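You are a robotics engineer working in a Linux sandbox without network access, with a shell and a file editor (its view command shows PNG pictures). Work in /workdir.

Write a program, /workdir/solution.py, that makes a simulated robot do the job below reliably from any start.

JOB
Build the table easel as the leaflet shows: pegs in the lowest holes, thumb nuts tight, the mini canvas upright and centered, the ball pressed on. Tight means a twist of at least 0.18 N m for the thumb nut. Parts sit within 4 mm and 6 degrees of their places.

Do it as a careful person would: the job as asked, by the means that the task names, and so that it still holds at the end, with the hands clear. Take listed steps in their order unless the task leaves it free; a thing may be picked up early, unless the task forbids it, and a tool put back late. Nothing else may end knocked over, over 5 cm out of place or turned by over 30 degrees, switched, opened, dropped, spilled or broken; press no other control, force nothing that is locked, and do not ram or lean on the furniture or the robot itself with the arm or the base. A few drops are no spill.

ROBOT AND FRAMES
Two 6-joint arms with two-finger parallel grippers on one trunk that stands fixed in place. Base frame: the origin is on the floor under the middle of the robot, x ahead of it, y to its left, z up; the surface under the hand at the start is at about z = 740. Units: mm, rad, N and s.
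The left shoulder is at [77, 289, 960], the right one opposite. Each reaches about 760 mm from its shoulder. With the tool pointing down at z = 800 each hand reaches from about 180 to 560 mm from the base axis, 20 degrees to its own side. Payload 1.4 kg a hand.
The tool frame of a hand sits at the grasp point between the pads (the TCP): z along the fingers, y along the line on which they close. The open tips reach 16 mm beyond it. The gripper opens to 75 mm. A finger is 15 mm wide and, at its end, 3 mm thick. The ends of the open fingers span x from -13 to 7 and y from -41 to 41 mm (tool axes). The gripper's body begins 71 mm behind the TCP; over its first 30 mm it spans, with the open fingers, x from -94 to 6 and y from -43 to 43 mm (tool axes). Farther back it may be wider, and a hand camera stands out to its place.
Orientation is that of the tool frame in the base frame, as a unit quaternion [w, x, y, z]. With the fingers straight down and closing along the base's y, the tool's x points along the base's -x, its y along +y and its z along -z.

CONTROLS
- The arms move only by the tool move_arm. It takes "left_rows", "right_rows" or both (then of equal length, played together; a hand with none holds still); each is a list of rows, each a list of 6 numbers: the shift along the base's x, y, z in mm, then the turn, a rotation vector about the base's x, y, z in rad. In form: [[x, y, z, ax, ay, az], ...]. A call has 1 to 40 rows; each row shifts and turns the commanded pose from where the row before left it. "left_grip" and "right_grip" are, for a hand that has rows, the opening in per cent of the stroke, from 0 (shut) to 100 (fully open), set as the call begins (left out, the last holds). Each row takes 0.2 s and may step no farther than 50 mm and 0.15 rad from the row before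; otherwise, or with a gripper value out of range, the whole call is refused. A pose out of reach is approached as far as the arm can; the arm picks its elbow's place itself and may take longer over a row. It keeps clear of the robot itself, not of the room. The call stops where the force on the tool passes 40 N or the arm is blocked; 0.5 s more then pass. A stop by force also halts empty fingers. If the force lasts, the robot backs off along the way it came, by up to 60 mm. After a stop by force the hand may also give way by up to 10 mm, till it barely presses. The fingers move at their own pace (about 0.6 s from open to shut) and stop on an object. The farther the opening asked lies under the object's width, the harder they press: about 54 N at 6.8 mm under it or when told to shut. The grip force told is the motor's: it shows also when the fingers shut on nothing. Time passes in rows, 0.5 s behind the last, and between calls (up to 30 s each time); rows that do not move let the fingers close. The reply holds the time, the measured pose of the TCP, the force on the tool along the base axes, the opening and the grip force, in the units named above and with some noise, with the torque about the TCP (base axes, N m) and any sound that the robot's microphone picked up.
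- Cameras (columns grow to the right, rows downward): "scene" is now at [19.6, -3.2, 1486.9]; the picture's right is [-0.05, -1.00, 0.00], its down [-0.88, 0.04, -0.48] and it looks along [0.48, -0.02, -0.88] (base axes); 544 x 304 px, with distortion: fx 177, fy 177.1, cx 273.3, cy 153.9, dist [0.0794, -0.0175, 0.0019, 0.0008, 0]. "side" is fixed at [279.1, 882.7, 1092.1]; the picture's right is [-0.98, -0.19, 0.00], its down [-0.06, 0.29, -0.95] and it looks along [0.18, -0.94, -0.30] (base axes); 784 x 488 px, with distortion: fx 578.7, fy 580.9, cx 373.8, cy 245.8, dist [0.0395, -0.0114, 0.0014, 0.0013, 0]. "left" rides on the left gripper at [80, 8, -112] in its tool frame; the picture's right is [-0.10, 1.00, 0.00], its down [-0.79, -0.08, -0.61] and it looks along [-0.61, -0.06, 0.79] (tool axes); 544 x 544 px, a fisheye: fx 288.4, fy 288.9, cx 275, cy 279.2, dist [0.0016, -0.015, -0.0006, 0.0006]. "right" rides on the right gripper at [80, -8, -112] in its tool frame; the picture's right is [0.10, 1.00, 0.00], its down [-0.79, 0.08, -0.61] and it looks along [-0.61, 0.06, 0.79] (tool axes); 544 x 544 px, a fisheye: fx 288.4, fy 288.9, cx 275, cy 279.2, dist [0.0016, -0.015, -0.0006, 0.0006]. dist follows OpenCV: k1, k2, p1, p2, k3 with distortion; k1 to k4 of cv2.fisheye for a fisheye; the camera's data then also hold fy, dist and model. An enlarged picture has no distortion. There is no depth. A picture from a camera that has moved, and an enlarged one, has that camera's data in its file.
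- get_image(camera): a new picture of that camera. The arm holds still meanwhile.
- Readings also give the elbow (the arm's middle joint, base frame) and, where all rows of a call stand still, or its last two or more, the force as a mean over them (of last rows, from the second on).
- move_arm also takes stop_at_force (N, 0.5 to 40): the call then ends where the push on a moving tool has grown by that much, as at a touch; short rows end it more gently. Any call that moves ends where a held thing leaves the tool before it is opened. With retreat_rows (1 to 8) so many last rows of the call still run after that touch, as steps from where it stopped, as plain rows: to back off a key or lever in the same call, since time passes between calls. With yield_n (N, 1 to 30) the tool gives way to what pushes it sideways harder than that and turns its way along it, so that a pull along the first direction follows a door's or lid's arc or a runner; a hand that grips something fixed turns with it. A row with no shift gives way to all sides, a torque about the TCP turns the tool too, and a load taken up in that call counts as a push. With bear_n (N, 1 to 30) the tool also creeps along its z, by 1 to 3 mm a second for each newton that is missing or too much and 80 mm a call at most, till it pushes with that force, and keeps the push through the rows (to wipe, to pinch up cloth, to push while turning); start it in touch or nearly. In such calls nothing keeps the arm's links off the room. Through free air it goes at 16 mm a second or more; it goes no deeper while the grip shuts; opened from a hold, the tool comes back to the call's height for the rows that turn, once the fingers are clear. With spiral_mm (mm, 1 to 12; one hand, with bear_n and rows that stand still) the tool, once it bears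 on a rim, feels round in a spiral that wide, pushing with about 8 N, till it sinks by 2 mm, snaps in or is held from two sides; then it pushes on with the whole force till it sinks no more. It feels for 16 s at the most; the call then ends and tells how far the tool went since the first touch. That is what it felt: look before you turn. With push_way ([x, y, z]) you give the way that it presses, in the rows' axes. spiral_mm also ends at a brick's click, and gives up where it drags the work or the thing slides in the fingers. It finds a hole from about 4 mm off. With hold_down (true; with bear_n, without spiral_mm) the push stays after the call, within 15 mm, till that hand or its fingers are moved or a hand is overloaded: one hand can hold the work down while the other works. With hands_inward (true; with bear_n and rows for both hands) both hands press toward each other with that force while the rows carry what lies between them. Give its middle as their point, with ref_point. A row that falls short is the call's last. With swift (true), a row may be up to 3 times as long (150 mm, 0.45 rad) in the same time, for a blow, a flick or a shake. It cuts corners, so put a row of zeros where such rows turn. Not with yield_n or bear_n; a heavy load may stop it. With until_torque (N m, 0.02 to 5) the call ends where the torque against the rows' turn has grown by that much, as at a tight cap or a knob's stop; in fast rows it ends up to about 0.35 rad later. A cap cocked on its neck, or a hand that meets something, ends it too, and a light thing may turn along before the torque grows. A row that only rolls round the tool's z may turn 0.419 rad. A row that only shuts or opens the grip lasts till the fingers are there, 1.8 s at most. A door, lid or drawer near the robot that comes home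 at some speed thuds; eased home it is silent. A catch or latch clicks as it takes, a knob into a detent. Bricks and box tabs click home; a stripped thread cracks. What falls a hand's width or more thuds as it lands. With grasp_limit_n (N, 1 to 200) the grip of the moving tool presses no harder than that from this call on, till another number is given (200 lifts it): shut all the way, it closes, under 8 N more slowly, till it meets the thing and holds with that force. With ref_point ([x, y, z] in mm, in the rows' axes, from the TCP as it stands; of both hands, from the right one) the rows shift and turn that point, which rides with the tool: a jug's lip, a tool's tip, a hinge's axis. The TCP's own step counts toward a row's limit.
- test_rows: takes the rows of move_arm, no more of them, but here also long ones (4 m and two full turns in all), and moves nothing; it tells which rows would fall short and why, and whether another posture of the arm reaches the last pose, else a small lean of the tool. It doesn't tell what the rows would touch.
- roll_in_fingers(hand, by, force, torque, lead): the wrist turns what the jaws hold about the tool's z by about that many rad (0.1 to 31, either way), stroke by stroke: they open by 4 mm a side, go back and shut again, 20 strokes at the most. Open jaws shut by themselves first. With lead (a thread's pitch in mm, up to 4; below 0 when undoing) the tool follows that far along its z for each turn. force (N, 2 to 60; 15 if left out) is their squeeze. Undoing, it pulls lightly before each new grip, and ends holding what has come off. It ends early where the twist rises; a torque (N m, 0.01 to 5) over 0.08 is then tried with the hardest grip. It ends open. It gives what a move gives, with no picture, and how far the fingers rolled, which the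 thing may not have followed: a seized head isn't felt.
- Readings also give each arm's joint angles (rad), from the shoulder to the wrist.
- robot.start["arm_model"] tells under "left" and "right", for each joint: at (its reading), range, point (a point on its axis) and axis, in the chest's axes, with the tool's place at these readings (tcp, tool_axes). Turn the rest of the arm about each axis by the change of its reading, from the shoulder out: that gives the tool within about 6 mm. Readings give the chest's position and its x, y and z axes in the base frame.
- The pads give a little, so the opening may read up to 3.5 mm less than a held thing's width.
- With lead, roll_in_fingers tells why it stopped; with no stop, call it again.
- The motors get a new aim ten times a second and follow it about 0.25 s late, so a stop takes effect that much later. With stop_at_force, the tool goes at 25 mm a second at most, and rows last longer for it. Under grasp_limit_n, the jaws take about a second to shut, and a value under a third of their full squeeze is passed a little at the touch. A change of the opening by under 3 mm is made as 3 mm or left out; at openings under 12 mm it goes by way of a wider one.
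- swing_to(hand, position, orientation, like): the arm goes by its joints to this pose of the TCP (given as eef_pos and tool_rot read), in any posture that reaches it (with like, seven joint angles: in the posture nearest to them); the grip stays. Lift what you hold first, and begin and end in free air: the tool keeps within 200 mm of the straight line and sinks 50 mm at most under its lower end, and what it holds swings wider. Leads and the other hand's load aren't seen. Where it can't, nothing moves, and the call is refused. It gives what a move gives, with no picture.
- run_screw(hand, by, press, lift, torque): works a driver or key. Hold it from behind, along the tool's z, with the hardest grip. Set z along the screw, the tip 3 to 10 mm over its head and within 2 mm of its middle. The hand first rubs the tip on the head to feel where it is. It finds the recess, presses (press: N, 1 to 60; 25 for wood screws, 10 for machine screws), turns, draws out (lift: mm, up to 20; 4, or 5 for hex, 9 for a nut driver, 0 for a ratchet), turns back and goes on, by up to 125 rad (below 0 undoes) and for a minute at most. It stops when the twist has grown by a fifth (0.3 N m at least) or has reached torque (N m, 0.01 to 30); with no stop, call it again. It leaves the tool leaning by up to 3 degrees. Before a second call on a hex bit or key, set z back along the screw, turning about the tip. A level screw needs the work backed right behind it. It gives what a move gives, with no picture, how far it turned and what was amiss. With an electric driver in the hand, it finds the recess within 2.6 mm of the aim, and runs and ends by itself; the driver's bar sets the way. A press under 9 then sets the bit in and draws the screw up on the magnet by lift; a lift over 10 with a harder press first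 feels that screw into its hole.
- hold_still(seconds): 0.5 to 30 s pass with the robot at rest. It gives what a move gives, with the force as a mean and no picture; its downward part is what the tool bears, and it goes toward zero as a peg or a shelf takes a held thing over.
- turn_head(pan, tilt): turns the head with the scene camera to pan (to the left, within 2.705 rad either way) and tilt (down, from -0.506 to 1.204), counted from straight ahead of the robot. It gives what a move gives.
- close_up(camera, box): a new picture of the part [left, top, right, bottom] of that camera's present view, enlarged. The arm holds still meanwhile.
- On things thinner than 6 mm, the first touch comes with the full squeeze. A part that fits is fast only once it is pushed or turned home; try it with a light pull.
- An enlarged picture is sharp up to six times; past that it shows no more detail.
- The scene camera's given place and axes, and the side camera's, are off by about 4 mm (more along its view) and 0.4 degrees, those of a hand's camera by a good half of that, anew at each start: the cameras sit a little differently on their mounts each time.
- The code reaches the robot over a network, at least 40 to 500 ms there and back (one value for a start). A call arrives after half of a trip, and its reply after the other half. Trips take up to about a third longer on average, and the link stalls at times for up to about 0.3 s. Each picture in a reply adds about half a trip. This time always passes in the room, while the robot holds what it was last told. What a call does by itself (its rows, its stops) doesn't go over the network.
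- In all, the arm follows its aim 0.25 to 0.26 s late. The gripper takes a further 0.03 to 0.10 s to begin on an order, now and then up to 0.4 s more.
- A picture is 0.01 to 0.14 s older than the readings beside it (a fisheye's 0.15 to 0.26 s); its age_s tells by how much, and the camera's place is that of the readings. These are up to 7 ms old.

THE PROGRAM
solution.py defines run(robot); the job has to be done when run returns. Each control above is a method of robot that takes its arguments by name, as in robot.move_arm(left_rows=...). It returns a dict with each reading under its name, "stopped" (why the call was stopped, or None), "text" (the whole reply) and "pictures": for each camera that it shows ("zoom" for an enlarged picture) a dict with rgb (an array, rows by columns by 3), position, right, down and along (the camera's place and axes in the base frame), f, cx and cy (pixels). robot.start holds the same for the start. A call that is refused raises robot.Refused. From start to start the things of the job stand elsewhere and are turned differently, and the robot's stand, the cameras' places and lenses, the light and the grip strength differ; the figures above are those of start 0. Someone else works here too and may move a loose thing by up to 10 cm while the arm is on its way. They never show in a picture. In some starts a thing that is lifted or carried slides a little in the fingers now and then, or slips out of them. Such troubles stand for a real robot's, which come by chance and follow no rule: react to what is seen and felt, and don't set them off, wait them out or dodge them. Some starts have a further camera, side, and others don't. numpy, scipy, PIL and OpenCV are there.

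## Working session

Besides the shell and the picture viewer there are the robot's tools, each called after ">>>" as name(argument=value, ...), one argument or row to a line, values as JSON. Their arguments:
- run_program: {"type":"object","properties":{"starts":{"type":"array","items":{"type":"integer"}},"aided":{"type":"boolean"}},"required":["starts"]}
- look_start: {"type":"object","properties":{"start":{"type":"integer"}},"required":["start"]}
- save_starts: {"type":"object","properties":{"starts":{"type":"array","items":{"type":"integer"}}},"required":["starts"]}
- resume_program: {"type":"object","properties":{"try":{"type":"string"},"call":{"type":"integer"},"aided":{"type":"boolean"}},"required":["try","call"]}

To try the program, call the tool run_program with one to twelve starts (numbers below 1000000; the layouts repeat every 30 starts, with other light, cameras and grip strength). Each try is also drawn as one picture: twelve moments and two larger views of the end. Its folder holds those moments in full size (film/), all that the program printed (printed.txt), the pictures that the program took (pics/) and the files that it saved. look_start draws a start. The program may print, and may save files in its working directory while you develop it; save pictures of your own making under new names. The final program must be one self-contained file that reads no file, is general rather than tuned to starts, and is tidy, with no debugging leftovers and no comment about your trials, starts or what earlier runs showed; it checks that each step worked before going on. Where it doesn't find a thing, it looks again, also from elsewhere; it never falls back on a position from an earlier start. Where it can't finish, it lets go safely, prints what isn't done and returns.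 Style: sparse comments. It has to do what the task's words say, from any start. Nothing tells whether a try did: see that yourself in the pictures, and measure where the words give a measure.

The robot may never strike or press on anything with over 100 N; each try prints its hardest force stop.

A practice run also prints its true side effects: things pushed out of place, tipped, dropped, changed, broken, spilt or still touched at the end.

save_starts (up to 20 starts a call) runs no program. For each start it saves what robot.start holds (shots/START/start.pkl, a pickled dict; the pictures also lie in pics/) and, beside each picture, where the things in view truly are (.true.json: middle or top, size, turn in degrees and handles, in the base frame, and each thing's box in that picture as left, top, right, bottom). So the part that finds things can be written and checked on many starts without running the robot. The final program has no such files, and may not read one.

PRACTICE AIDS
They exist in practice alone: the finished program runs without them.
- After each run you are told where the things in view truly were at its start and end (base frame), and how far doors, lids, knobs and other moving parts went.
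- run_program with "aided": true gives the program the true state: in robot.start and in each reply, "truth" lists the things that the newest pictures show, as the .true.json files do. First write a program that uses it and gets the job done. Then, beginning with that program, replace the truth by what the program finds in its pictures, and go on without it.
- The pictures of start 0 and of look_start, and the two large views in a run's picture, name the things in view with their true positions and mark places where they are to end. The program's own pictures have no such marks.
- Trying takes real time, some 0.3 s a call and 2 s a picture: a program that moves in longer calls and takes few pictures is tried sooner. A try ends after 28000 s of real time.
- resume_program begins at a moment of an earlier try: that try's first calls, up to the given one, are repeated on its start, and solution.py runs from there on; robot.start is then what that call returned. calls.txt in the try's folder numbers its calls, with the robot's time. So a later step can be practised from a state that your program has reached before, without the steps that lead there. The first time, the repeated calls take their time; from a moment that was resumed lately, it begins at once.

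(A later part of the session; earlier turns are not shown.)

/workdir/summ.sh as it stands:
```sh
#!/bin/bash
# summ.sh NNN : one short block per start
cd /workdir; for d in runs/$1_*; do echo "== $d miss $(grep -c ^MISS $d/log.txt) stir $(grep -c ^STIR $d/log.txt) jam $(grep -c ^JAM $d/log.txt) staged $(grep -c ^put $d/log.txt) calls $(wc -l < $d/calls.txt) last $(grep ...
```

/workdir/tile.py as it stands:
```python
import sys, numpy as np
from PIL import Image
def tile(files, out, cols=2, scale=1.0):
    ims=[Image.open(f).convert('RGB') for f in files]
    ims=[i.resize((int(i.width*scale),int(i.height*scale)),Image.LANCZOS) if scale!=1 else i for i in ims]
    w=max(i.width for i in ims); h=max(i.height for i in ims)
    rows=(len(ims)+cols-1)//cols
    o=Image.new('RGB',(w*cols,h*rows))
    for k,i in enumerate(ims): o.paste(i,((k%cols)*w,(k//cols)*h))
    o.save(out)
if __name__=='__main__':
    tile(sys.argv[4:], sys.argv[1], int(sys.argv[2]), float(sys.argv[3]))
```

>>> run_program(
  starts=[306,307,308,309,310,311,312,313,314,315],
  aided=true,
)

```text
start 306: the program ran to its end; ended at 1700 s after 785 calls; force stops 0; side effects: none; picture: runs/077_start306/film.png
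truly, at the start (base frame, mm): easel base middle [547.0, 183.0, 764.0], turned 2.0 degrees; easel upright middle [468.0, 400.0, 748.0], turned 5.0 degrees; ledge peg middle [367.0, 25.0, 747.0], turned 24.0 degrees; easel upright middle [515.0, 436.0, 748.0], turned 0.0 degrees; ledge peg middle [493.0, -357.0, 747.0], turned -157.0 degrees; canvas ledge middle [523.0, 4.0, 750.0], turned -1.0 degrees; cross rail middle [538.0, -119.0, 748.0], turned -6.0 degrees; easel mast middle [397.0, 387.0, 746.0], turned -3.0 degrees; mini canvas middle [614.0, 456.0, 821.0], turned -71.0 degrees; canvas clamp middle [665.0, -204.0, 753.0], turned -130.0 degrees; thumb nut middle [589.0, -60.0, 747.0], turned 115.0 degrees; thumb nut middle [684.0, -13.0, 747.0], turned -173.0 degrees; mast ball middle [359.0, -62.0, 751.0], turned 40.0 degrees; peg holder middle [410.0, -200.0, 755.0], turned -90.0 degrees
truly, at the end (base frame, mm): easel base middle [456.0, 70.0, 764.0], turned 44.0 degrees; easel upright middle [416.0, 18.0, 848.0], turned 42.0 degrees; ledge peg middle [424.0, 9.0, 803.0], turned 39.0 degrees; easel upright middle [511.0, 107.0, 848.0], turned 42.0 degrees; ledge peg middle [519.0, 98.0, 803.0], turned 50.0 degrees; canvas ledge middle [476.0, 48.0, 821.0], turned 43.0 degrees; cross rail middle [454.0, 72.0, 916.0], turned 44.0 degrees; easel mast middle [458.0, 68.0, 887.0], turned 43.0 degrees; mini canvas middle [474.0, 52.0, 898.0], turned 44.0 degrees; canvas clamp middle [456.0, 71.0, 976.0], turned 44.0 degrees; thumb nut middle [406.0, 28.0, 931.0], turned -179.0 degrees; thumb nut middle [500.0, 118.0, 931.0], turned 60.0 degrees; mast ball middle [442.0, 86.0, 1015.0], turned 64.0 degrees; wine charm box middle [430.0, -640.0, 753.0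], turned -82.0 degrees; varnish jar middle [430.0, -740.0, 760.0], turned -90.0 degrees; peg holder middle [410.0, -200.0, 755.0], turned -90.0 degrees

start 307: the program ran to its end; ended at 1649 s after 803 calls; force stops 0; side effects: none; picture: runs/077_start307/film.png
truly, at the start (base frame, mm): easel base middle [488.0, 183.0, 764.0], turned -138.0 degrees; easel upright middle [347.0, 456.0, 748.0], turned 3.0 degrees; ledge peg middle [422.0, -200.0, 747.0], turned 87.0 degrees; easel upright middle [411.0, 448.0, 748.0], turned -5.0 degrees; ledge peg middle [445.0, -118.0, 747.0], turned -41.0 degrees; canvas ledge middle [289.0, 128.0, 750.0], turned 85.0 degrees; cross rail middle [357.0, -28.0, 748.0], turned -7.0 degrees; easel mast middle [292.0, 498.0, 746.0], turned 4.0 degrees; mini canvas middle [510.0, 468.0, 821.0], turned -108.0 degrees; canvas clamp middle [522.0, -37.0, 753.0], turned -139.0 degrees; thumb nut middle [267.0, -126.0, 747.0], turned 54.0 degrees; thumb nut middle [618.0, -75.0, 747.0], turned -154.0 degrees; mast ball middle [612.0, -5.0, 751.0], turned -87.0 degrees; peg holder middle [310.0, -200.0, 755.0], turned -90.0 degrees; wine charm box middle [330.0, -640.0, 753.0], turned -82.0 degrees; canvas holder middle [510.0, 468.0, 755.0], turned -108.0 degrees
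truly, at the end (base frame, mm): easel base middle [342.0, 115.0, 764.0], turned -180.0 degrees; easel upright middle [407.0, 127.0, 848.0], turned -1.0 degrees; ledge peg middle [407.0, 140.0, 803.0], turned 170.0 degrees; easel upright middle [277.0, 126.0, 848.0], turned -1.0 degrees; ledge peg middle [277.0, 139.0, 803.0], turned -177.0 degrees; canvas ledge middle [342.0, 146.0, 821.0], turned -180.0 degrees; cross rail middle [342.0, 114.0, 916.0], turned 1.0 degrees; easel mast middle [342.0, 119.0, 887.0], turned 0.0 degrees; mini canvas middle [342.0, 142.0, 898.0], turned 180.0 degrees; canvas clamp middle [343.0, 115.0, 976.0], turned -180.0 degrees; thumb nut middle [407.0, 112.0, 931.0], turned 162.0 degrees; thumb nut middle [277.0, 111.0, 931.0], turned 154.0 degrees; mast ball middle [343.0, 95.0, 1015.0], turned -97.0 degrees; wine charm box middle [330.0, -640.0, 753.0], turned -82.0 degrees; canvas holder middle [510.0, 468.0, 755.0], turned -108.0 degrees; varnish jar middle [330.0, -740.0, 760.0], turned -90.0 degrees

start 308: the program ran to its end; ended at 783 s after 267 calls; force stops 0; side effects: none; picture: runs/077_start308/film.png
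truly, at the start (base frame, mm): easel base middle [336.0, 140.0, 764.0], turned -171.0 degrees; easel upright middle [284.0, 445.0, 748.0], turned -1.0 degrees; ledge peg middle [188.0, 57.0, 747.0], turned 15.0 degrees; easel upright middle [360.0, 410.0, 748.0], turned -24.0 degrees; ledge peg middle [397.0, -271.0, 747.0], turned -88.0 degrees; canvas ledge middle [347.0, -32.0, 750.0], turned 173.0 degrees; cross rail middle [285.0, -159.0, 748.0], turned -6.0 degrees; easel mast middle [236.0, 414.0, 746.0], turned -4.0 degrees; mini canvas middle [582.0, 366.0, 821.0], turned -84.0 degrees; canvas clamp middle [517.0, -300.0, 753.0], turned 179.0 degrees; thumb nut middle [581.0, -156.0, 747.0], turned 120.0 degrees; thumb nut middle [315.0, -395.0, 747.0], turned 10.0 degrees; mast ball middle [516.0, 10.0, 751.0], turned 67.0 degrees; peg holder middle [260.0, -250.0, 755.0], turned -90.0 degrees; wine charm box middle [280.0, -690.0, 753.0], turned -82.0 degrees; brush box middle [390.0, -730.0, 751.0], turned -92.0 degrees
truly, at the end (base frame, mm): easel base middle [342.0, 60.0, 764.0], turned -171.0 degrees; easel upright middle [284.0, 445.0, 748.0], turned -1.0 degrees; ledge peg middle [188.0, 57.0, 747.0], turned 15.0 degrees; easel upright middle [360.0, 410.0, 748.0], turned -24.0 degrees; ledge peg middle [397.0, -271.0, 747.0], turned -88.0 degrees; canvas ledge middle [480.0, -399.0, 750.0], turned -176.0 degrees; cross rail middle [285.0, -159.0, 748.0], turned -6.0 degrees; easel mast middle [236.0, 414.0, 746.0], turned -4.0 degrees; mini canvas middle [582.0, 366.0, 821.0], turned -84.0 degrees; canvas clamp middle [517.0, -300.0, 753.0], turned 179.0 degrees; thumb nut middle [581.0, -156.0, 747.0], turned 120.0 degrees; thumb nut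 middle [315.0, -395.0, 747.0], turned 10.0 degrees; mast ball middle [516.0, 10.0, 751.0], turned 67.0 degrees; wine charm box middle [280.0, -690.0, 753.0], turned -82.0 degrees; peg holder middle [260.0, -250.0, 755.0], turned -90.0 degrees; brush box middle [390.0, -730.0, 751.0], turned -92.0 degrees

start 309: the program ran to its end; ended at 2293 s after 857 calls; force stops 0; side effects: none; picture: runs/077_start309/film.png
truly, at the start (base frame, mm): easel base middle [402.0, 237.0, 764.0], turned -124.0 degrees; easel upright middle [498.0, 482.0, 748.0], turned -1.0 degrees; ledge peg middle [312.0, -65.0, 747.0], turned 113.0 degrees; easel upright middle [407.0, 483.0, 748.0], turned 9.0 degrees; ledge peg middle [618.0, -172.0, 747.0], turned -94.0 degrees; canvas ledge middle [430.0, 24.0, 750.0], turned -167.0 degrees; cross rail middle [435.0, -72.0, 748.0], turned 178.0 degrees; easel mast middle [329.0, 561.0, 746.0], turned 1.0 degrees; mini canvas middle [678.0, 510.0, 821.0], turned -118.0 degrees; canvas clamp middle [363.0, -250.0, 753.0], turned -109.0 degrees; thumb nut middle [630.0, 191.0, 747.0], turned -11.0 degrees; thumb nut middle [650.0, -69.0, 747.0], turned -12.0 degrees; mast ball middle [645.0, 244.0, 751.0], turned 34.0 degrees; wine charm box middle [380.0, -590.0, 753.0], turned -82.0 degrees; peg holder middle [360.0, -150.0, 755.0], turned -90.0 degrees; varnish jar middle [380.0, -690.0, 760.0], turned -90.0 degrees
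truly, at the end (base frame, mm): easel base middle [407.0, 198.0, 764.0], turned 106.0 degrees; easel upright middle [400.0, 263.0, 848.0], turned 104.0 degrees; ledge peg middle [446.0, 141.0, 803.0], turned 106.0 degrees; easel upright middle [435.0, 138.0, 848.0], turned 104.0 degrees; ledge peg middle [412.0, 267.0, 803.0], turned 82.0 degrees; canvas ledge middle [436.0, 206.0, 821.0], turned 106.0 degrees; cross rail middle [405.0, 197.0, 916.0], turned 106.0 degrees; easel mast middle [410.0, 198.0, 887.0], turned 106.0 degrees; mini canvas middle [432.0, 205.0, 898.0], turned 105.0 degrees; canvas clamp middle [406.0, 197.0, 976.0], turned 106.0 degrees; thumb nut middle [386.0, 259.0, 931.0], turned -65.0 degrees; thumb nut middle [421.0, 134.0, 931.0], turned 43.0 degrees; mast ball middle [386.0, 192.0, 1015.0], turned -32.0 degrees; wine charm box middle [380.0, -590.0, 753.0], turned -82.0 degrees; varnish jar middle [380.0, -690.0, 760.0], turned -90.0 degrees; brush box middle [490.0, -630.0, 751.0], turned -92.0 degrees

start 310: the program ran to its end; ended at 1606 s after 735 calls; force stops 0; side effects: none; picture: runs/077_start310/film.png
truly, at the start (base frame, mm): easel base middle [433.0, 93.0, 764.0], turned 96.0 degrees; easel upright middle [342.0, 311.0, 748.0], turned -6.0 degrees; ledge peg middle [339.0, -432.0, 747.0], turned 65.0 degrees; easel upright middle [430.0, 380.0, 748.0], turned -10.0 degrees; ledge peg middle [605.0, -144.0, 747.0], turned 116.0 degrees; canvas ledge middle [434.0, -95.0, 750.0], turned -175.0 degrees; cross rail middle [415.0, -197.0, 748.0], turned 20.0 degrees; easel mast middle [270.0, 386.0, 746.0], turned 4.0 degrees; mini canvas middle [537.0, 400.0, 821.0], turned -73.0 degrees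; canvas clamp middle [590.0, -251.0, 753.0], turned -103.0 degrees; thumb nut middle [257.0, 40.0, 747.0], turned 44.0 degrees; thumb nut middle [437.0, -277.0, 747.0], turned 96.0 degrees; mast ball middle [276.0, -135.0, 751.0], turned -45.0 degrees; peg holder middle [310.0, -300.0, 755.0], turned -90.0 degrees; wine charm box middle [330.0, -740.0, 753.0], turned -82.0 degrees; canvas holder middle [538.0, 400.0, 755.0], turned -73.0 degrees
truly, at the end (base frame, mm): easel base middle [338.0, 47.0, 764.0], turned 180.0 degrees; easel upright middle [403.0, 57.0, 848.0], turned -2.0 degrees; ledge peg middle [403.0, 70.0, 803.0], turned 174.0 degrees; easel upright middle [273.0, 58.0, 848.0], turned -2.0 degrees; ledge peg middle [273.0, 70.0, 803.0], turned -177.0 degrees; canvas ledge middle [338.0, 77.0, 821.0], turned 180.0 degrees; cross rail middle [339.0, 45.0, 916.0], turned 0.0 degrees; easel mast middle [338.0, 50.0, 887.0], turned 0.0 degrees; mini canvas middle [339.0, 72.0, 898.0], turned 180.0 degrees; canvas clamp middle [339.0, 45.0, 976.0], turned 179.0 degrees; thumb nut middle [273.0, 43.0, 931.0], turned -159.0 degrees; thumb nut middle [403.0, 43.0, 931.0], turned 102.0 degrees; mast ball middle [339.0, 25.0, 1015.0], turned -63.0 degrees; peg holder middle [310.0, -300.0, 755.0], turned -90.0 degrees; wine charm box middle [330.0, -740.0, 753.0], turned -82.0 degrees; canvas holder middle [534.0, 399.0, 755.0], turned -73.0 degrees

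start 311: the program ran to its end; ended at 1778 s after 846 calls; force stops 1, the hardest at 43 N; side effects: none; picture: runs/077_start311/film.png
truly, at the start (base frame, mm): easel base middle [438.0, 226.0, 764.0], turned 170.0 degrees; easel upright middle [313.0, 470.0, 748.0], turned 5.0 degrees; ledge peg middle [394.0, -135.0, 747.0], turned -50.0 degrees; easel upright middle [434.0, 480.0, 748.0], turned 1.0 degrees; ledge peg middle [294.0, -24.0, 747.0], turned 115.0 degrees; canvas ledge middle [500.0, -259.0, 750.0], turned 97.0 degrees; cross rail middle [411.0, -17.0, 748.0], turned -122.0 degrees; easel mast middle [231.0, 456.0, 746.0], turned -5.0 degrees; mini canvas middle [508.0, 489.0, 821.0], turned -91.0 degrees; canvas clamp middle [370.0, -265.0, 753.0], turned -46.0 degrees; thumb nut middle [510.0, 75.0, 747.0], turned -35.0 degrees; thumb nut middle [528.0, 1.0, 747.0], turned -12.0 degrees; mast ball middle [260.0, -276.0, 751.0], turned -13.0 degrees; peg holder middle [260.0, -200.0, 755.0], turned -90.0 degrees; canvas holder middle [509.0, 489.0, 755.0], turned -91.0 degrees
truly, at the end (base frame, mm): easel base middle [332.0, 47.0, 764.0], turned 165.0 degrees; easel upright middle [397.0, 41.0, 848.0], turned -17.0 degrees; ledge peg middle [275.0, 86.0, 803.0], turned 162.0 degrees; easel upright middle [272.0, 75.0, 848.0], turned -17.0 degrees; ledge peg middle [401.0, 53.0, 803.0], turned 160.0 degrees; canvas ledge middle [340.0, 76.0, 821.0], turned 165.0 degrees; cross rail middle [332.0, 45.0, 916.0], turned 165.0 degrees; easel mast middle [333.0, 50.0, 887.0], turned -15.0 degrees; mini canvas middle [339.0, 72.0, 898.0], turned 165.0 degrees; canvas clamp middle [332.0, 47.0, 976.0], turned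 165.0 degrees; thumb nut middle [394.0, 26.0, 931.0], turned -73.0 degrees; thumb nut middle [268.0, 60.0, 931.0], turned -26.0 degrees; mast ball middle [327.0, 28.0, 1015.0], turned -12.0 degrees; wine charm box middle [280.0, -640.0, 753.0], turned -82.0 degrees; brush box middle [390.0, -680.0, 751.0], turned -92.0 degrees; canvas holder middle [509.0, 489.0, 755.0], turned -91.0 degrees

start 312: the program ran to its end; ended at 1681 s after 749 calls; force stops 0; side effects: none; picture: runs/077_start312/film.png
truly, at the start (base frame, mm): easel base middle [377.0, 220.0, 764.0], turned 46.0 degrees; easel upright middle [402.0, 545.0, 748.0], turned 0.0 degrees; ledge peg middle [547.0, -42.0, 747.0], turned -144.0 degrees; easel upright middle [335.0, 497.0, 748.0], turned -10.0 degrees; ledge peg middle [556.0, 23.0, 747.0], turned 123.0 degrees; canvas ledge middle [332.0, 21.0, 750.0], turned -8.0 degrees; cross rail middle [363.0, -66.0, 748.0], turned 3.0 degrees; easel mast middle [244.0, 558.0, 746.0], turned 5.0 degrees; mini canvas middle [591.0, 535.0, 821.0], turned -82.0 degrees; canvas clamp middle [427.0, -247.0, 753.0], turned -10.0 degrees; thumb nut middle [404.0, -172.0, 747.0], turned 134.0 degrees; thumb nut middle [276.0, -236.0, 747.0], turned 165.0 degrees; mast ball middle [564.0, 209.0, 751.0], turned 98.0 degrees; wine charm box middle [280.0, -590.0, 753.0], turned -82.0 degrees; peg holder middle [260.0, -150.0, 755.0], turned -90.0 degrees; brush box middle [390.0, -630.0, 751.0], turned -92.0 degrees
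truly, at the end (base frame, mm): easel base middle [353.0, 20.0, 764.0], turned 164.0 degrees; easel upright middle [419.0, 14.0, 848.0], turned -16.0 degrees; ledge peg middle [422.0, 25.0, 803.0], turned 159.0 degrees; easel upright middle [293.0, 49.0, 848.0], turned -17.0 degrees; ledge peg middle [297.0, 60.0, 803.0], turned 159.0 degrees; canvas ledge middle [362.0, 49.0, 821.0], turned 164.0 degrees; cross rail middle [353.0, 18.0, 916.0], turned -16.0 degrees; easel mast middle [354.0, 23.0, 887.0], turned -16.0 degrees; mini canvas middle [361.0, 45.0, 898.0], turned 164.0 degrees; canvas clamp middle [354.0, 19.0, 976.0], turned 164.0 degrees; thumb nut middle [289.0, 34.0, 931.0], turned -175.0 degrees; mast ball middle [348.0, -1.0, 1014.0], turned 46.0 degrees; wine charm box middle [280.0, -590.0, 753.0], turned -82.0 degrees; brush box middle [390.0, -630.0, 751.0], turned -92.0 degrees; varnish jar middle [280.0, -690.0, 760.0], turned -90.0 degrees; paint set middle [485.0, -635.0, 758.0], turned -87.0 degrees

start 313: the program ran to its end; ended at 1643 s after 763 calls; force stops 0; side effects: none; picture: runs/077_start313/film.png
truly, at the start (base frame, mm): easel base middle [476.0, 112.0, 764.0], turned -170.0 degrees; easel upright middle [533.0, 412.0, 748.0], turned 17.0 degrees; ledge peg middle [685.0, -170.0, 747.0], turned -130.0 degrees; easel upright middle [467.0, 340.0, 748.0], turned -4.0 degrees; ledge peg middle [508.0, -366.0, 747.0], turned 38.0 degrees; canvas ledge middle [401.0, -102.0, 750.0], turned 170.0 degrees; cross rail middle [415.0, -211.0, 748.0], turned -4.0 degrees; easel mast middle [320.0, 405.0, 746.0], turned -1.0 degrees; mini canvas middle [709.0, 358.0, 821.0], turned -102.0 degrees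; canvas clamp middle [464.0, -453.0, 753.0], turned 108.0 degrees; thumb nut middle [707.0, -331.0, 747.0], turned -30.0 degrees; thumb nut middle [587.0, -151.0, 747.0], turned -22.0 degrees; mast ball middle [460.0, -290.0, 751.0], turned -18.0 degrees; peg holder middle [360.0, -300.0, 755.0], turned -90.0 degrees
truly, at the end (base frame, mm): easel base middle [410.0, -47.0, 764.0], turned 163.0 degrees; easel upright middle [351.0, -18.0, 848.0], turned -18.0 degrees; ledge peg middle [354.0, -6.0, 803.0], turned 157.0 degrees; easel upright middle [475.0, -54.0, 848.0], turned -18.0 degrees; ledge peg middle [479.0, -42.0, 803.0], turned 158.0 degrees; canvas ledge middle [419.0, -18.0, 821.0], turned 163.0 degrees; cross rail middle [410.0, -49.0, 916.0], turned -16.0 degrees; easel mast middle [411.0, -44.0, 887.0], turned -17.0 degrees; mini canvas middle [417.0, -22.0, 898.0], turned 163.0 degrees; canvas clamp middle [410.0, -47.0, 976.0], turned 163.0 degrees; thumb nut middle [347.0, -32.0, 931.0], turned -60.0 degrees; thumb nut middle [471.0, -69.0, 931.0], turned -37.0 degrees; mast ball middle [404.0, -67.0, 1015.0], turned -11.0 degrees; peg holder middle [360.0, -300.0, 755.0], turned -90.0 degrees; wine charm box middle [380.0, -740.0, 753.0], turned -82.0 degrees

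start 314: the program ran to its end; ended at 1778 s after 764 calls; force stops 0; side effects: none; picture: runs/077_start314/film.png
truly, at the start (base frame, mm): easel base middle [485.0, 132.0, 764.0], turned -7.0 degrees; easel upright middle [360.0, 393.0, 748.0], turned -13.0 degrees; ledge peg middle [352.0, -443.0, 747.0], turned 66.0 degrees; easel upright middle [413.0, 347.0, 748.0], turned 1.0 degrees; ledge peg middle [377.0, -372.0, 747.0], turned -136.0 degrees; canvas ledge middle [496.0, -55.0, 750.0], turned -176.0 degrees; cross rail middle [337.0, -167.0, 748.0], turned -21.0 degrees; easel mast middle [282.0, 288.0, 746.0], turned 9.0 degrees; mini canvas middle [550.0, 408.0, 821.0], turned -115.0 degrees; canvas clamp middle [478.0, -299.0, 753.0], turned 30.0 degrees; thumb nut middle [554.0, -356.0, 747.0], turned 65.0 degrees; thumb nut middle [387.0, -301.0, 747.0], turned 143.0 degrees; mast ball middle [517.0, -177.0, 751.0], turned -44.0 degrees; peg holder middle [310.0, -300.0, 755.0], turned -90.0 degrees; canvas holder middle [551.0, 408.0, 755.0], turned -115.0 degrees
truly, at the end (base frame, mm): easel base middle [360.0, -6.0, 764.0], turned 164.0 degrees; easel upright middle [301.0, 23.0, 848.0], turned -17.0 degrees; ledge peg middle [429.0, -1.0, 803.0], turned 161.0 degrees; easel upright middle [426.0, -12.0, 848.0], turned -17.0 degrees; ledge peg middle [304.0, 34.0, 803.0], turned 160.0 degrees; canvas ledge middle [369.0, 23.0, 821.0], turned 164.0 degrees; cross rail middle [360.0, -7.0, 916.0], turned -16.0 degrees; easel mast middle [361.0, -3.0, 887.0], turned -16.0 degrees; mini canvas middle [368.0, 20.0, 898.0], turned 164.0 degrees; canvas clamp middle [360.0, -7.0, 976.0], turned 164.0 degrees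; thumb nut middle [297.0, 9.0, 931.0], turned 11.0 degrees; thumb nut middle [422.0, -26.0, 931.0], turned 89.0 degrees; mast ball middle [354.0, -26.0, 1014.0], turned -45.0 degrees; peg holder middle [310.0, -300.0, 755.0], turned -90.0 degrees; wine charm box middle [330.0, -740.0, 753.0], turned -82.0 degrees; canvas holder middle [551.0, 408.0, 755.0], turned -115.0 degrees

start 315: the program ran to its end; ended at 1788 s after 762 calls; force stops 0; side effects: none; picture: runs/077_start315/film.png
truly, at the start (base frame, mm): easel base middle [370.0, 235.0, 764.0], turned -169.0 degrees; easel upright middle [374.0, 481.0, 748.0], turned -4.0 degrees; ledge peg middle [528.0, 34.0, 747.0], turned 144.0 degrees; easel upright middle [454.0, 516.0, 748.0], turned 14.0 degrees; ledge peg middle [544.0, -110.0, 747.0], turned -32.0 degrees; canvas ledge middle [379.0, 32.0, 750.0], turned 11.0 degrees; cross rail middle [559.0, -227.0, 748.0], turned -113.0 degrees; easel mast middle [286.0, 540.0, 746.0], turned -13.0 degrees; mini canvas middle [577.0, 428.0, 821.0], turned -109.0 degrees; canvas clamp middle [582.0, 138.0, 753.0], turned 82.0 degrees; thumb nut middle [359.0, -73.0, 747.0], turned -97.0 degrees; thumb nut middle [242.0, -177.0, 747.0], turned 7.0 degrees; mast ball middle [325.0, -234.0, 751.0], turned 103.0 degrees; wine charm box middle [330.0, -590.0, 753.0], turned -82.0 degrees; peg holder middle [310.0, -150.0, 755.0], turned -90.0 degrees; brush box middle [440.0, -630.0, 751.0], turned -92.0 degrees
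truly, at the end (base frame, mm): easel base middle [358.0, 67.0, 764.0], turned 149.0 degrees; easel upright middle [307.0, 110.0, 848.0], turned -32.0 degrees; ledge peg middle [425.0, 54.0, 803.0], turned 146.0 degrees; easel upright middle [419.0, 44.0, 848.0], turned -32.0 degrees; ledge peg middle [314.0, 121.0, 803.0], turned 144.0 degrees; canvas ledge middle [373.0, 93.0, 821.0], turned 149.0 degrees; cross rail middle [357.0, 66.0, 916.0], turned 150.0 degrees; easel mast middle [360.0, 70.0, 887.0], turned 150.0 degrees; mini canvas middle [371.0, 89.0, 898.0], turned 149.0 degrees; canvas clamp middle [359.0, 66.0, 976.0], turned 150.0 degrees; thumb nut middle [412.0, 31.0, 931.0], turned 23.0 degrees; thumb nut middle [300.0, 97.0, 931.0], turned 70.0 degrees; mast ball middle [349.0, 49.0, 1015.0], turned 153.0 degrees; wine charm box middle [330.0, -590.0, 753.0], turned -82.0 degrees; varnish jar middle [330.0, -690.0, 760.0], turned -90.0 degrees; brush box middle [440.0, -630.0, 751.0], turned -92.0 degrees
```

```bash
cd /workdir; ./summ.sh 077 6
```

```text
== runs/077_start306 miss 0 stir 0 jam 0 staged 5 calls 785 last 15 ball 1269 166
726:DONE 1269 166
VERDICT upright[0,2,0] upright[0,0,0] peg[0,0,0] peg[0,-2,0] ledge[-1,1,-1] rail[0,2,1] nut[0,1,1] nut[0,1,1] mast[0,2,0] canvas[0,3,-1] clamp[1,3,-1] ball[1,3,-1]
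== runs/077_start307 miss 0 stir 0 jam 3 staged 4 calls 803 last 15 ball 1279 167
592:RESEAT canvas left 1.5973556123550163 False
749:DONE 1279 167
VERDICT upright[0,0,0] upright[0,1,0] peg[0,-3,-1] peg[0,-2,-1] ledge[0,-1,-1] rail[0,1,1] nut[0,0,1] nut[0,1,1] mast[0,1,0] canvas[0,2,-1] clamp[-1,2,-1] ball[-1,2,-1]
== runs/077_start308 miss 0 stir 0 jam 0 staged 1 calls 267 last -2 parts 138 21
151:TROUBLE the peg isn't where it was 
179:TROUBLE the peg isn't where it was 
204:TROUBLE the peg isn't where it was 
234:TROUBLE the peg isn't where it was 
262:TROUBLE the peg isn't where it was 
300:TROUBLE the peg isn't where it was 
VERDICT upright[-8,-309,-156] upright[-138,-309,-156] peg[218,10,-55] peg[88,10,-55] ledge[-64,510,17] rail[91,233,-129] nut[-137,276,-137] nut[-267,276,-137] mast[49,-332,-202] canvas[-285,-219,-119] clamp[-117,418,-155] ball[-164,104,-251]
== runs/077_start309 miss 0 stir 2 jam 4 staged 6 calls 857 last 15 ball 1521 183
600:TROUBLE the canvas isn't where it was 
779:DONE 1521 183
VERDICT upright[0,1,0] upright[-1,0,0] peg[-1,0,0] peg[0,-2,0] ledge[0,0,-1] rail[0,2,1] nut[0,1,1] nut[-1,0,1] mast[-1,2,0] canvas[0,3,-1] clamp[-1,3,-1] ball[0,4,-1]
== runs/077_start310 miss 0 stir 0 jam 0 staged 3 calls 735 last 15 ball 1205 147
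700:DONE 1205 147
VERDICT upright[0,2,0] upright[0,1,0] peg[0,-1,0] peg[0,-1,0] ledge[0,0,-1] rail[-1,2,1] nut[0,1,1] nut[0,1,1] mast[0,2,0] canvas[-1,4,-1] clamp[-1,4,-1] ball[-1,4,-1]
== runs/077_start311 miss 4 stir 6 jam 6 staged 4 calls 846 last 15 ball 1378 171
157:TROUBLE the upright isn't where it was 
813:DONE 1378 171
VERDICT upright[1,1,0] upright[0,0,0] peg[0,-2,0] peg[0,-1,0] ledge[0,0,-1] rail[-1,1,1] nut[0,1,1] nut[0,1,1] mast[0,2,0] canvas[0,3,-1] clamp[0,2,-1] ball[0,2,-1]
== runs/077_start312 miss 0 stir 0 jam 0 staged 4 calls 749 last 15 ball 1259 149
698:DONE 1259 149
VERDICT upright[0,-1,0] upright[1,0,0] peg[0,-2,0] peg[0,-1,0] ledge[-1,0,-1] rail[-1,1,1] nut[0,0,1] nut[0,1,1] mast[0,2,0] canvas[-1,3,-1] clamp[-1,3,-1] ball[-1,4,-2]
== runs/077_start313 miss 0 stir 1 jam 3 staged 4 calls 763 last 15 ball 1214 147
150:TROUBLE the upright isn't where it was 
743:DONE 1214 147
VERDICT upright[1,-1,0] upright[0,1,0] peg[0,-3,-1] peg[1,-1,0] ledge[0,0,-1] rail[-1,1,1] nut[0,0,1] nut[0,1,1] mast[0,2,0] canvas[1,3,-1] clamp[0,2,-1] ball[0,3,-1]
== runs/077_start314 miss 0 stir 1 jam 0 staged 3 calls 764 last 15 ball 1326 165
157:TROUBLE the upright isn't where it was 
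393:   # 393 move_arm stopped in row 5 (right hand): the held thing left the tool; the commanded pose is now t
394:TROUBLE the right arm was stopped: stopped in row 5 (right hand): the held thing left the tool; the comman
756:DONE 1326 165
VERDICT upright[0,-1,0] upright[0,0,0] peg[0,-2,0] peg[0,-1,0] ledge[-1,0,-1] rail[0,1,1] nut[0,-1,1] nut[0,0,1] mast[0,2,0] canvas[-1,2,-2] clamp[0,3,-1] ball[0,3,-2]
== runs/077_start315 miss 0 stir 0 jam 0 staged 6 calls 762 last 15 ball 1318 162
717:DONE 1318 162
VERDICT upright[1,0,0] upright[1,1,0] peg[1,-2,0] peg[1,-2,0] ledge[1,0,-1] rail[0,1,1] nut[0,0,1] nut[0,1,1] mast[0,1,0] canvas[0,3,-1] clamp[-1,2,-1] ball[-2,2,-1]
```

```bash
cd /workdir; d=runs/077_start308; grep -v -e '^   try' -e '^   merit' $d/log.txt | sed -n '20,135p' | cut -c1-190
```

```text
calibrate left base 18.2 [('base', 0.83), ('ledge', 0.86), ('rail', 0.78), ('ball', 0.89)] [-1.28 -1.01  1.77  0.12 -0.53 -0.32]
calibrate left base 11.8 [('base', 0.92), ('ledge', 0.99), ('rail', 0.97), ('ball', 0.87), ('peg', 0.0), ('block', 0.0)] [-0.41 -0.38  0.2  -0.1   0.35  0.14]
calibrate left base 11.2 [('base', 0.96), ('ledge', 0.98), ('rail', 0.98), ('upright', 0.89), ('upright', 0.94), ('mast', 0.96), ('block', 0.95)] [-0.78  1.03  0.66  0.03 -0.04  0.05]
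calibrate left mast 13.8 [('upright', 0.92), ('upright', 0.95), ('mast', 0.76)] [-1.52  2.39 -0.31 -0.44  0.21  0.25]
calibrate left upright 12.0 [('upright', 0.95), ('upright', 0.96), ('mast', 0.99)] [ 0.55  1.48  1.34 -0.08  0.13 -0.16]
calibrate left upright 10.7 [('upright', 0.95), ('upright', 0.95), ('mast', 0.94)] [ 0.73 -0.02  0.14 -0.04 -0.13  0.02]
calibrate right base 130.6 [('holder', 0.91), ('canvas', 0.93), ('base', 0.99), ('ledge', 0.94), ('upright', 0.88), ('nut', 0.0), ('ball', 0.0)] [ 7.17 -3.4   1.09 -1.16 -0.6  -2.27]
calibrate right base 31.0 [('base', 0.94), ('upright', 0.92), ('mast', 0.95)] [-1.46 -2.27  0.63 -0.41  0.36 -0.27]
calibrate right base 18.0 [('holder', 0.84), ('canvas', 0.89), ('base', 0.96), ('upright', 0.65), ('upright', 0.75), ('mast', 0.81)] [ 0.03  0.61 -0.27  0.21 -0.07 -0.55]
calibrate right base 11.6 [('base', 0.96), ('ledge', 0.97), ('rail', 0.99), ('nut', 0.0), ('ball', 0.88)] [-0.71 -1.93  0.48 -0.25 -0.16  0.18]
calibrate right base 11.2 [('holder', 0.81), ('canvas', 0.76), ('base', 0.96), ('upright', 0.76), ('upright', 0.7), ('mast', 0.85)] [-1.31 -0.8  -1.02  0.28 -0.41 -0.12]
calibrate right rail 11.9 [('ledge', 0.99), ('rail', 0.99), ('clamp', 0.94), ('nut', 0.0), ('peg', 0.0), ('block', 0.96)] [-2.88  1.82 -0.7   0.05 -0.05  0.  ]
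calibrate right rail 11.5 [('ledge', 0.99), ('rail', 0.98), ('nut', 0.83), ('ball', 0.85), ('peg', 0.91), ('block', 0.97)] [ 0.73 -0.42  0.01 -0.23  0.02  0.18]
calibrate right rail 10.4 [('base', 0.86), ('ledge', 0.96), ('rail', 0.99), ('clamp', 0.95), ('nut', 0.0), ('ball', 0.0), ('peg', 0.9), ('block', 0.98)] [-0.66  0.11  1.37  0.01 -0.05  0.14]
confirm base 0.98 0.98
base stayed True [ 0.01  0.01  0.    0.    0.   -0.01]
head [ 1.29 -0.31 -4.16 -0.01 -0.04 -0.03] [np.float64(0.93), np.float64(0.95), np.float64(0.98), np.float64(0.98), np.float64(0.9), np.float64(0.94), np.float64(0.88), np.float64(0.95), np.
SAVED -2 call 51
CLOCK -3 bearings 110 18
stand 0.9129824661487963
confirm base 0.98 0.99
confirm mast 0.97 0.91
confirm ledge 0.98 0.97
confirm upright 0.87 0.9
confirm upright 0.95 0.9
confirm rail 0.9 0.96
confirm block 0.97 0.98
confirm clamp 0.95 0.99
confirm peg 0.93 0.99
confirm nut 0.93 0.94
confirm nut 0.93 0.96
confirm ball 0.93 0.99
found peg None
found peg None
found peg None
found peg None
found peg None
found peg None
found peg [183.51  56.71 747.04]
SAVED p call 64
CLOCK -2 parts 138 21
SITE [326.  25. 740.] 165.0 25.382763362338444
look ledge 0.99 [1.51 0.68 1.47] [-0.5  -0.18  0.    0.    0.   -0.23] [ 0.01 -0.04  1.01  0.08  0.07 -0.  ]
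look ledge 0.99 [1.51] [-0.1   0.38  0.    0.    0.   -0.01] [ 0.02  0.11  0.23  0.13 -0.04 -0.  ]
at grip [-0.29  0.04  0.36 -0.05  0.22 -0.01] None [-0.81 -0.29  1.14]
shut 55.8 56 [0.15 0.35 1.67]
hold ledge 0.97 [ 0.11  0.12 -0.34 -1.42  0.13  0.06] 55.8
hold ledge 0.97 [ 0.01  0.13 -0.02 -1.45 -0.01  0.06] 55.8
put None [-4.68  1.22  3.32] [ 0.2  -0.13  1.34  0.1   0.01  0.1 ]
HEMMED peg
look peg 0.9 [1.39 0.71 1.35] [ 0.63  0.    0.98  0.    1.49 -0.  ] [-0.04 -0.06  0.26  0.   -0.   -0.  ]
look peg 0.2 [0.35] [ 0.13  0.    0.41  0.    1.23 -0.  ] [ 0.05 -0.19 -0.06  0.01  0.   -0.  ]
     shown 1
TROUBLE the peg isn't where it was 
SAVED t85 call 85
stand 0.9082878214534755
confirm base 0.36 0.43
confirm mast 0.97 0.91
confirm ledge 0.99 0.99
confirm upright 0.87 0.9
confirm upright 0.95 0.9
confirm rail 0.9 0.96
confirm block 0.96 0.98
confirm clamp 0.95 0.99
confirm peg 0.93 0.99
confirm nut 0.93 0.92
confirm nut 0.93 0.95
confirm ball 0.93 0.99
found base [337.85  58.8  765.88]
found peg None
found peg None
found peg [181.86  57.21 747.04]
HEMMED peg
look peg 0.15 [0.27 0.23 0.23] [ 1.12 -0.   -0.19  0.   -1.54  0.  ] [ 0.06 -0.01 -0.02  0.    0.    0.  ]
     shown 2
TROUBLE the peg isn't where it was 
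SAVED t98 call 98
stand 0.912967561284869
confirm base 0.98 0.99
confirm mast 0.97 0.91
confirm ledge 0.99 0.99
confirm upright 0.87 0.9
confirm upright 0.95 0.9
confirm rail 0.9 0.95
confirm block 0.97 0.98
confirm clamp 0.95 0.99
confirm peg 0.93 0.99
confirm nut 0.92 0.93
confirm nut 0.94 0.95
confirm ball 0.93 0.99
found peg None
found peg None
found peg [181.81  57.53 747.04]
HEMMED peg
look peg 0.14 [0.24 0.2  0.2 ] [-0.63 -0.   -0.71  0.    3.42 -0.  ] [-0.    0.05 -0.08  0.    0.   -0.  ]
     shown 3
TROUBLE the peg isn't where it was 
SAVED t111 call 111
stand 0.9119423798205724
confirm base 0.97 0.99
confirm mast 0.97 0.91
confirm ledge 0.99 0.99
confirm upright 0.88 0.9
confirm upright 0.95 0.9
confirm rail 0.91 0.95
confirm block 0.97 0.98
confirm clamp 0.95 0.98
confirm peg 0.93 0.99
confirm nut 0.93 0.94
confirm nut 0.94 0.95
confirm ball 0.93 0.99
found peg None
found peg None
found peg None
found peg None
found peg [181.66  56.74 747.04]
```

```bash
cd /workdir; cat src/m_site.py; ls runs/077_start308
```

```text
# ---------------------------------------------------------------- choosing where the easel is built

STAGING = 2.0
YARD = Shape(GREY).box((-125, 125), (-107, 107), (0, 60)).done()


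def built_before(seat, T):
    """Stand-ins for the easel on a base at T as it is when the seat's turn comes."""
    return [Node(T, shape=SHAPES["base"])] + [Node(T @ BEAM @ s.poses[0], shape=SHAPES[s.kind])
                                              for s in SEATS[:SEATS.index(seat)]]


class Planner(Fastener):
    def menu(self, seat):
        """Runs of tool poses (base's axes) that seat a part clear of the easel, their openings, and costs by arm."""
        thing, on_table = self.of_kind(seat.kind)[-seat.side], shift(0, 0, TABLE)
        coming, shut, width, dislike = grips_for(thing, seat.kind == "canvas")
        taking = np.array([self.pick_costs(a, thing, coming, opening(coming, shut, width), dislike) for a in self.arms])
        if seat.kind != "canvas":
            taking = np.minimum(taking, dislike + STAGING)
        runs, grip, which = seat.runs(shut, width)
        runs, gaps, cost = BEAM @ runs, np.minimum(75, width[grip] + 10), np.full((2, len(runs)), NEVER)
        for row, values in zip(cost, taking):
            np.minimum.at(row, which, values[:, None] + 0 * which)
        keep = np.flatnonzero((cost.min(0) < NEVER) & (runs[:, 0, 2, 2] < 0.3))
        keep = keep[np.argsort(cost.min(0)[keep] + self.rng.uniform(0, 2, len(keep)))[:600]]
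        for gap in np.unique(gaps[keep]):
            k = keep[gaps[keep] == gap]
            clear = hand_gaps((on_table @ runs[k]).reshape(-1, 4, 4), gap, built_before(seat, on_table), 5)
            cost[:, k] += strain(clear.reshape(len(k), -1).min(1), 7, 1)
        keep = keep[cost.min(0)[keep] < NEVER][:220]
        return runs[keep], gaps[keep], cost[:, keep]

    def movables(self):
        return [t for t in self.things if t.kind in GRIPS and t.kind not in ("base", "canvas") and t.parent is None]

    def far_parts(self, bodies, cost):
        """The far parts that cost more than that to take from among the bodies."""
        return [t for t in self.movables() if self.distance(middle(t)) > 560 and self.taking_cost(t, bodies) > cost]

    def clear(self, area):
        for thing in self.movables():
            if part_gaps(thing.kind, thing.world()[None], [area], False)[0] < 0:
                self.clear_away(thing)

    def hemmed_in(self, thing):
        """Whether the easel, once it has grown, would keep the hands from a part."""
        seat = [s for s in SEATS if s.kind == thing.kind][-1]
        later = self.taking_cost(thing, [t for t in self.things if t.kind != "base"] + built_before(seat, self.site))
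        return later > 8 and later > self.taking_cost(thing) + 4

    def sites(self):
        """Poses of the base from which every part can be seated, and their costs."""
        grid = [(x, y, a) for x in np.arange(self.edge + 100, 560, 20) for y in np.arange(-200, 241, 25)
                for a in np.arange(24) * 15 * DEG]
        T = np.array([shift(x, y, TABLE) @ turn(EZ, a) for x, y, a in grid] + [self.base().world()])
        T = T[apply(T, CLOUDS["base"])[..., 0].min(1) > self.edge + 3]
        fixed = [t for t in self.things if t.kind in ("holder", "block", "canvas")] + self.fixtures
        cost = strain(part_gaps("base", T, fixed + [self.lane()], False), 40, 10)
        for thing in self.far_parts(self.things, 12):
            inward = unit(min((self.shoulders() - middle(thing)) * (1, 1, 0), key=norm))
            track = [Node(moved(thing.world(), s * inward), shape=thing.shape) for s in (50, 100, 150)]
            cost += np.minimum(8, strain(part_gaps("base", T, track, False), 40, 10))
        for thing in self.movables():
            own = apply(np.linalg.inv(T), apply(thing.world(), CLOUDS[thing.kind][::3]))
            cost += 1.2 * (np.abs(own[..., :2]) < YARD.high[:2]).all(2).any(1)
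        menus = {seat: self.menu(seat) for seat in SEATS}
        for seat in sorted(SEATS, key=lambda s: len(menus[s][0])):
            T, cost = T[cost < NEVER], cost[cost < NEVER]
            runs, _, extra = menus[seat]
            for k in batches(len(T), 100):
                ends = T[k, None, None] @ runs[:, [0, -1]]
                by_arm = [self.reach_cost(a, ends) + e for a, e in zip(self.arms, extra)]
                cost[k] += np.min(by_arm, (0, 2), initial=NEVER)
        best = np.argsort(cost)[:40]
        T, cost = T[best], cost[best]
        for i in np.flatnonzero(cost < NEVER):
            for seat, (runs, gaps, extra) in menus.items():
                free, hindered = [], []
                for arm, e in zip(self.arms, extra):
                    plain = self.reach_cost(arm, T[i] @ runs) + e
                    k = np.argsort(plain)[:12]
                    poses = (T[i] @ runs[k]).reshape(-1, 4, 4)
                    limbs = Space(arm, None, built_before(seat, T[i]) + fixed, 0).limbs(arm.joints(poses)[0]) + 4
                    clear = np.minimum(limbs, hand_gaps(poses, gaps[k].max(), fixed + [PLATFORM], NEVER))
                    free.append(plain.min())
                    hindered.append((plain[k] + strain(clear.reshape(len(k), -1).min(1), 20, 4)).min())
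                cost[i] += min(hindered) - min(free)
        return T[cost < NEVER], cost[cost < NEVER]

    def carry(self, thing, plan):
        if plan is None:
            raise Trouble(f"the {thing.kind} can't be moved")
        self.pick(thing, plan)
        self.put_down(plan.arm, plan.goal)

    def bring_near(self):
        """Drags in the parts that are too far away to be gripped, and tells whether there were any."""
        for count in range(6):
            plans = [(self.drag_plan(t), t) for t in self.far_parts([self.base()], 22)]
            plan, thing = min(plans, key=lambda p: p[0].cost, default=(None, None))
            if not plans or plan.cost >= NEVER:
                break
            self.drag(thing, plan)
            self.survey()
        return count > 0

    def clear_away(self, thing):
        spots, crowding = self.spots(thing)
        near = norm(apply(spots, [thing.shape.centre])[:, 0, :2] - self.site[:2, 3], axis=1)
        cost = crowding + np.maximum(0, 260 - near) / 50
        best = np.argsort(cost)[:60]
        self.carry(thing, self.transfer_plan(thing, spots[best], cost[best]))

    def make_site(self):
        """Clears the place chosen for the easel, sets the base down there and leaves every part within reach."""
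        if self.site is None:
            T, cost = self.sites()
            if not len(T):
                raise Trouble("there is no place to build the easel")
            self.site = T[np.argmin(cost - 1.5 * np.isclose(T, self.base().world()).all((1, 2)))]
            self.reserved = [Node(self.site, shape=YARD), self.lane()]
            log("SITE", self.site[:3, 3], yaw_of(self.site) / DEG, cost.min())
        self.clear(self.reserved[0])
        self.free_parts()
        self.move_base()
        self.bring_near()
        self.free_parts()

    def free_parts(self):
        for thing in self.movables():
            if self.hemmed_in(thing):
                log("HEMMED", thing.kind)
                self.clear_away(thing)

    def move_base(self):
        base = self.base()
        for _ in range(4):
            d = gap_between(base.world(), self.site)
            if norm(d[:2]) < 14 and abs(d[5]) < 6 * DEG and unevenness("base", base.world()) < 4:
                return
            plan = self.transfer_plan(base, self.site[None], np.zeros(1))
            log("BASE", plan and (plan.arm.hand, plan.cost))
            if plan is None or plan.cost > 12:
                spots = np.array([moved(self.site @ turn(EZ, a * 20 * DEG), (x, y, 0)) for a in range(18)
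                                  for x in (0, 40) for y in (-60, 0, 60)])
                spots = spots[apply(spots, CLOUDS["base"])[..., 0].min(1) > self.edge]
                cost = strain(part_gaps("base", spots, [t for t in self.things if t is not base], False), 25, 8)
                halfway = self.transfer_plan(base, spots, cost + np.abs(gap_between(spots, self.site)[:, 5]))
                log("HALFWAY", halfway and (halfway.arm.hand, halfway.cost))
                plan = halfway if plan is None or halfway and halfway.cost + 5 < plan.cost else plan
            self.carry(base, plan)
            self.look_at(plan.arm, base, 10)
        raise Trouble("the base can't be brought to its place")
calls.txt
film
film.png
log.txt
pics
printed.txt
solution.py
state_-2.pkl
state_-3.pkl
state_p.pkl
state_t111.pkl
state_t129.pkl
state_t144.pkl
state_t168.pkl
state_t192.pkl
state_t208.pkl
state_t221.pkl
state_t234.pkl
state_t247.pkl
state_t262.pkl
state_t85.pkl
state_t98.pkl
w001.jpg
w002.jpg
w003.jpg
w004.jpg
w005.jpg
w006.jpg
w007.jpg
w008.jpg
w009.jpg
w010.jpg
w011.jpg
w012.jpg
```

```bash
cd /workdir; d=runs/077_start308; python tile.py tmp/a.png 3 0.9 $d/w001.jpg $d/w002.jpg $d/w003.jpg; sed -n 76,100p $d/calls.txt | cut -c1-100 | tr '\n' ';'; grep -n -e '^look' -e TROUBLE $d/log.txt | cut -c1-120 | tail -26
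```

```text
76 229.2 s move_arm;77 230.0 s move_arm;78 232.0 s move_arm;79 233.6 s move_arm;80 235.6 s move_arm;81 243.6 s move_arm;82 249.2 s move_arm;83 249.3 s close_up;84 251.2 s move_arm;85 251.2 s close_up;86 254.3 s move_arm;87 255.9 s move_arm;88 261.3 s move_arm;89 262.9 s move_arm;90 263.0 s close_up;91 263.1 s close_up;92 263.1 s close_up;93 263.2 s close_up;94 271.9 s move_arm;95 271.9 s get_image;96 278.4 s move_arm;97 288.3 s move_arm;98 288.3 s close_up;99 292.0 s move_arm;100 293.8 s move_arm;179:TROUBLE the peg isn't where it was 
202:look peg 0.14 [0.24 0.2  0.2 ] [-0.63 -0.   -0.71  0.    3.42 -0.  ] [-0.    0.05 -0.08  0.    0.   -0.  ]
204:TROUBLE the peg isn't where it was 
231:look peg 0.86 [1.34 0.68 1.3 ] [ 2.17  0.    0.29 -0.    0.18 -0.  ] [ 0.08 -0.01  0.09 -0.01  0.01 -0.  ]
232:look peg 0.16 [0.28] [ 0.02  0.    0.11  0.   -0.31  0.  ] [ 0.01 -0.05 -0.03  0.    0.    0.  ]
234:TROUBLE the peg isn't where it was 
259:look peg 0.58 [0.91 0.52 0.87] [ 5.29 -0.   -0.01 -0.    0.28 -0.  ] [ 0.24  0.02  0.08 -0.    0.01 -0.  ]
260:look peg 0.2 [0.34] [ 0.31  0.    0.25  0.   -0.46  0.  ] [ 0.1  -0.1   0.02 -0.    0.    0.  ]
262:TROUBLE the peg isn't where it was 
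297:look peg 0.91 [1.4  0.76 1.36] [ 0.98  0.    1.07 -0.    0.04 -0.  ] [ 0.02 -0.06  0.1  -0.01 -0.   -0.  ]
298:look peg 0.16 [0.29] [-0.07 -0.   -0.05 -0.    1.05 -0.  ] [-0.02  0.02 -0.02  0.   -0.   -0.  ]
300:TROUBLE the peg isn't where it was 
335:look peg 0.9 [1.39 0.67 1.35] [ 1.39 -0.   -0.66  0.   -2.42  0.  ] [ 0.08  0.04 -0.04 -0.    0.    0.  ]
336:look peg 0.19 [0.32] [-0.16  0.    0.23 -0.    0.54 -0.  ] [-0.07 -0.11 -0.01  0.   -0.   -0.  ]
338:TROUBLE the peg isn't where it was 
365:look peg 0.14 [0.25 0.22 0.21] [ 1.04 -0.   -1.19  0.    4.62 -0.  ] [ 0.07  0.04 -0.04 -0.    0.   -0.  ]
367:TROUBLE the peg isn't where it was 
391:look peg 0.15 [0.27 0.23 0.23] [ 1.07 -0.   -0.05 -0.   -0.58  0.  ] [ 0.03 -0.01  0.11 -0.    0.   -0.  ]
393:TROUBLE the peg isn't where it was 
417:look peg 0.14 [0.25 0.22 0.21] [-0.8  -0.   -0.12  0.   -3.7   0.  ] [-0.02  0.02 -0.11  0.   -0.    0.  ]
419:TROUBLE the peg isn't where it was 
443:look peg 0.14 [0.25 0.22 0.21] [ 0.22 -0.   -1.28  0.   -0.3   0.  ] [ 0.04  0.06 -0.02 -0.    0.    0.  ]
445:TROUBLE the peg isn't where it was 
469:look peg 0.91 [1.4  0.6  1.36] [-0.38 -0.   -0.2  -0.    0.52 -0.  ] [-0.02  0.01  0.02 -0.01 -0.   -0.  ]
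470:look peg 0.17 [0.3] [-0.38 -0.   -0.21  0.   -0.17  0.  ] [-0.12  0.08 -0.06 -0.   -0.   -0.  ]
472:TROUBLE the peg isn't where it was 
```

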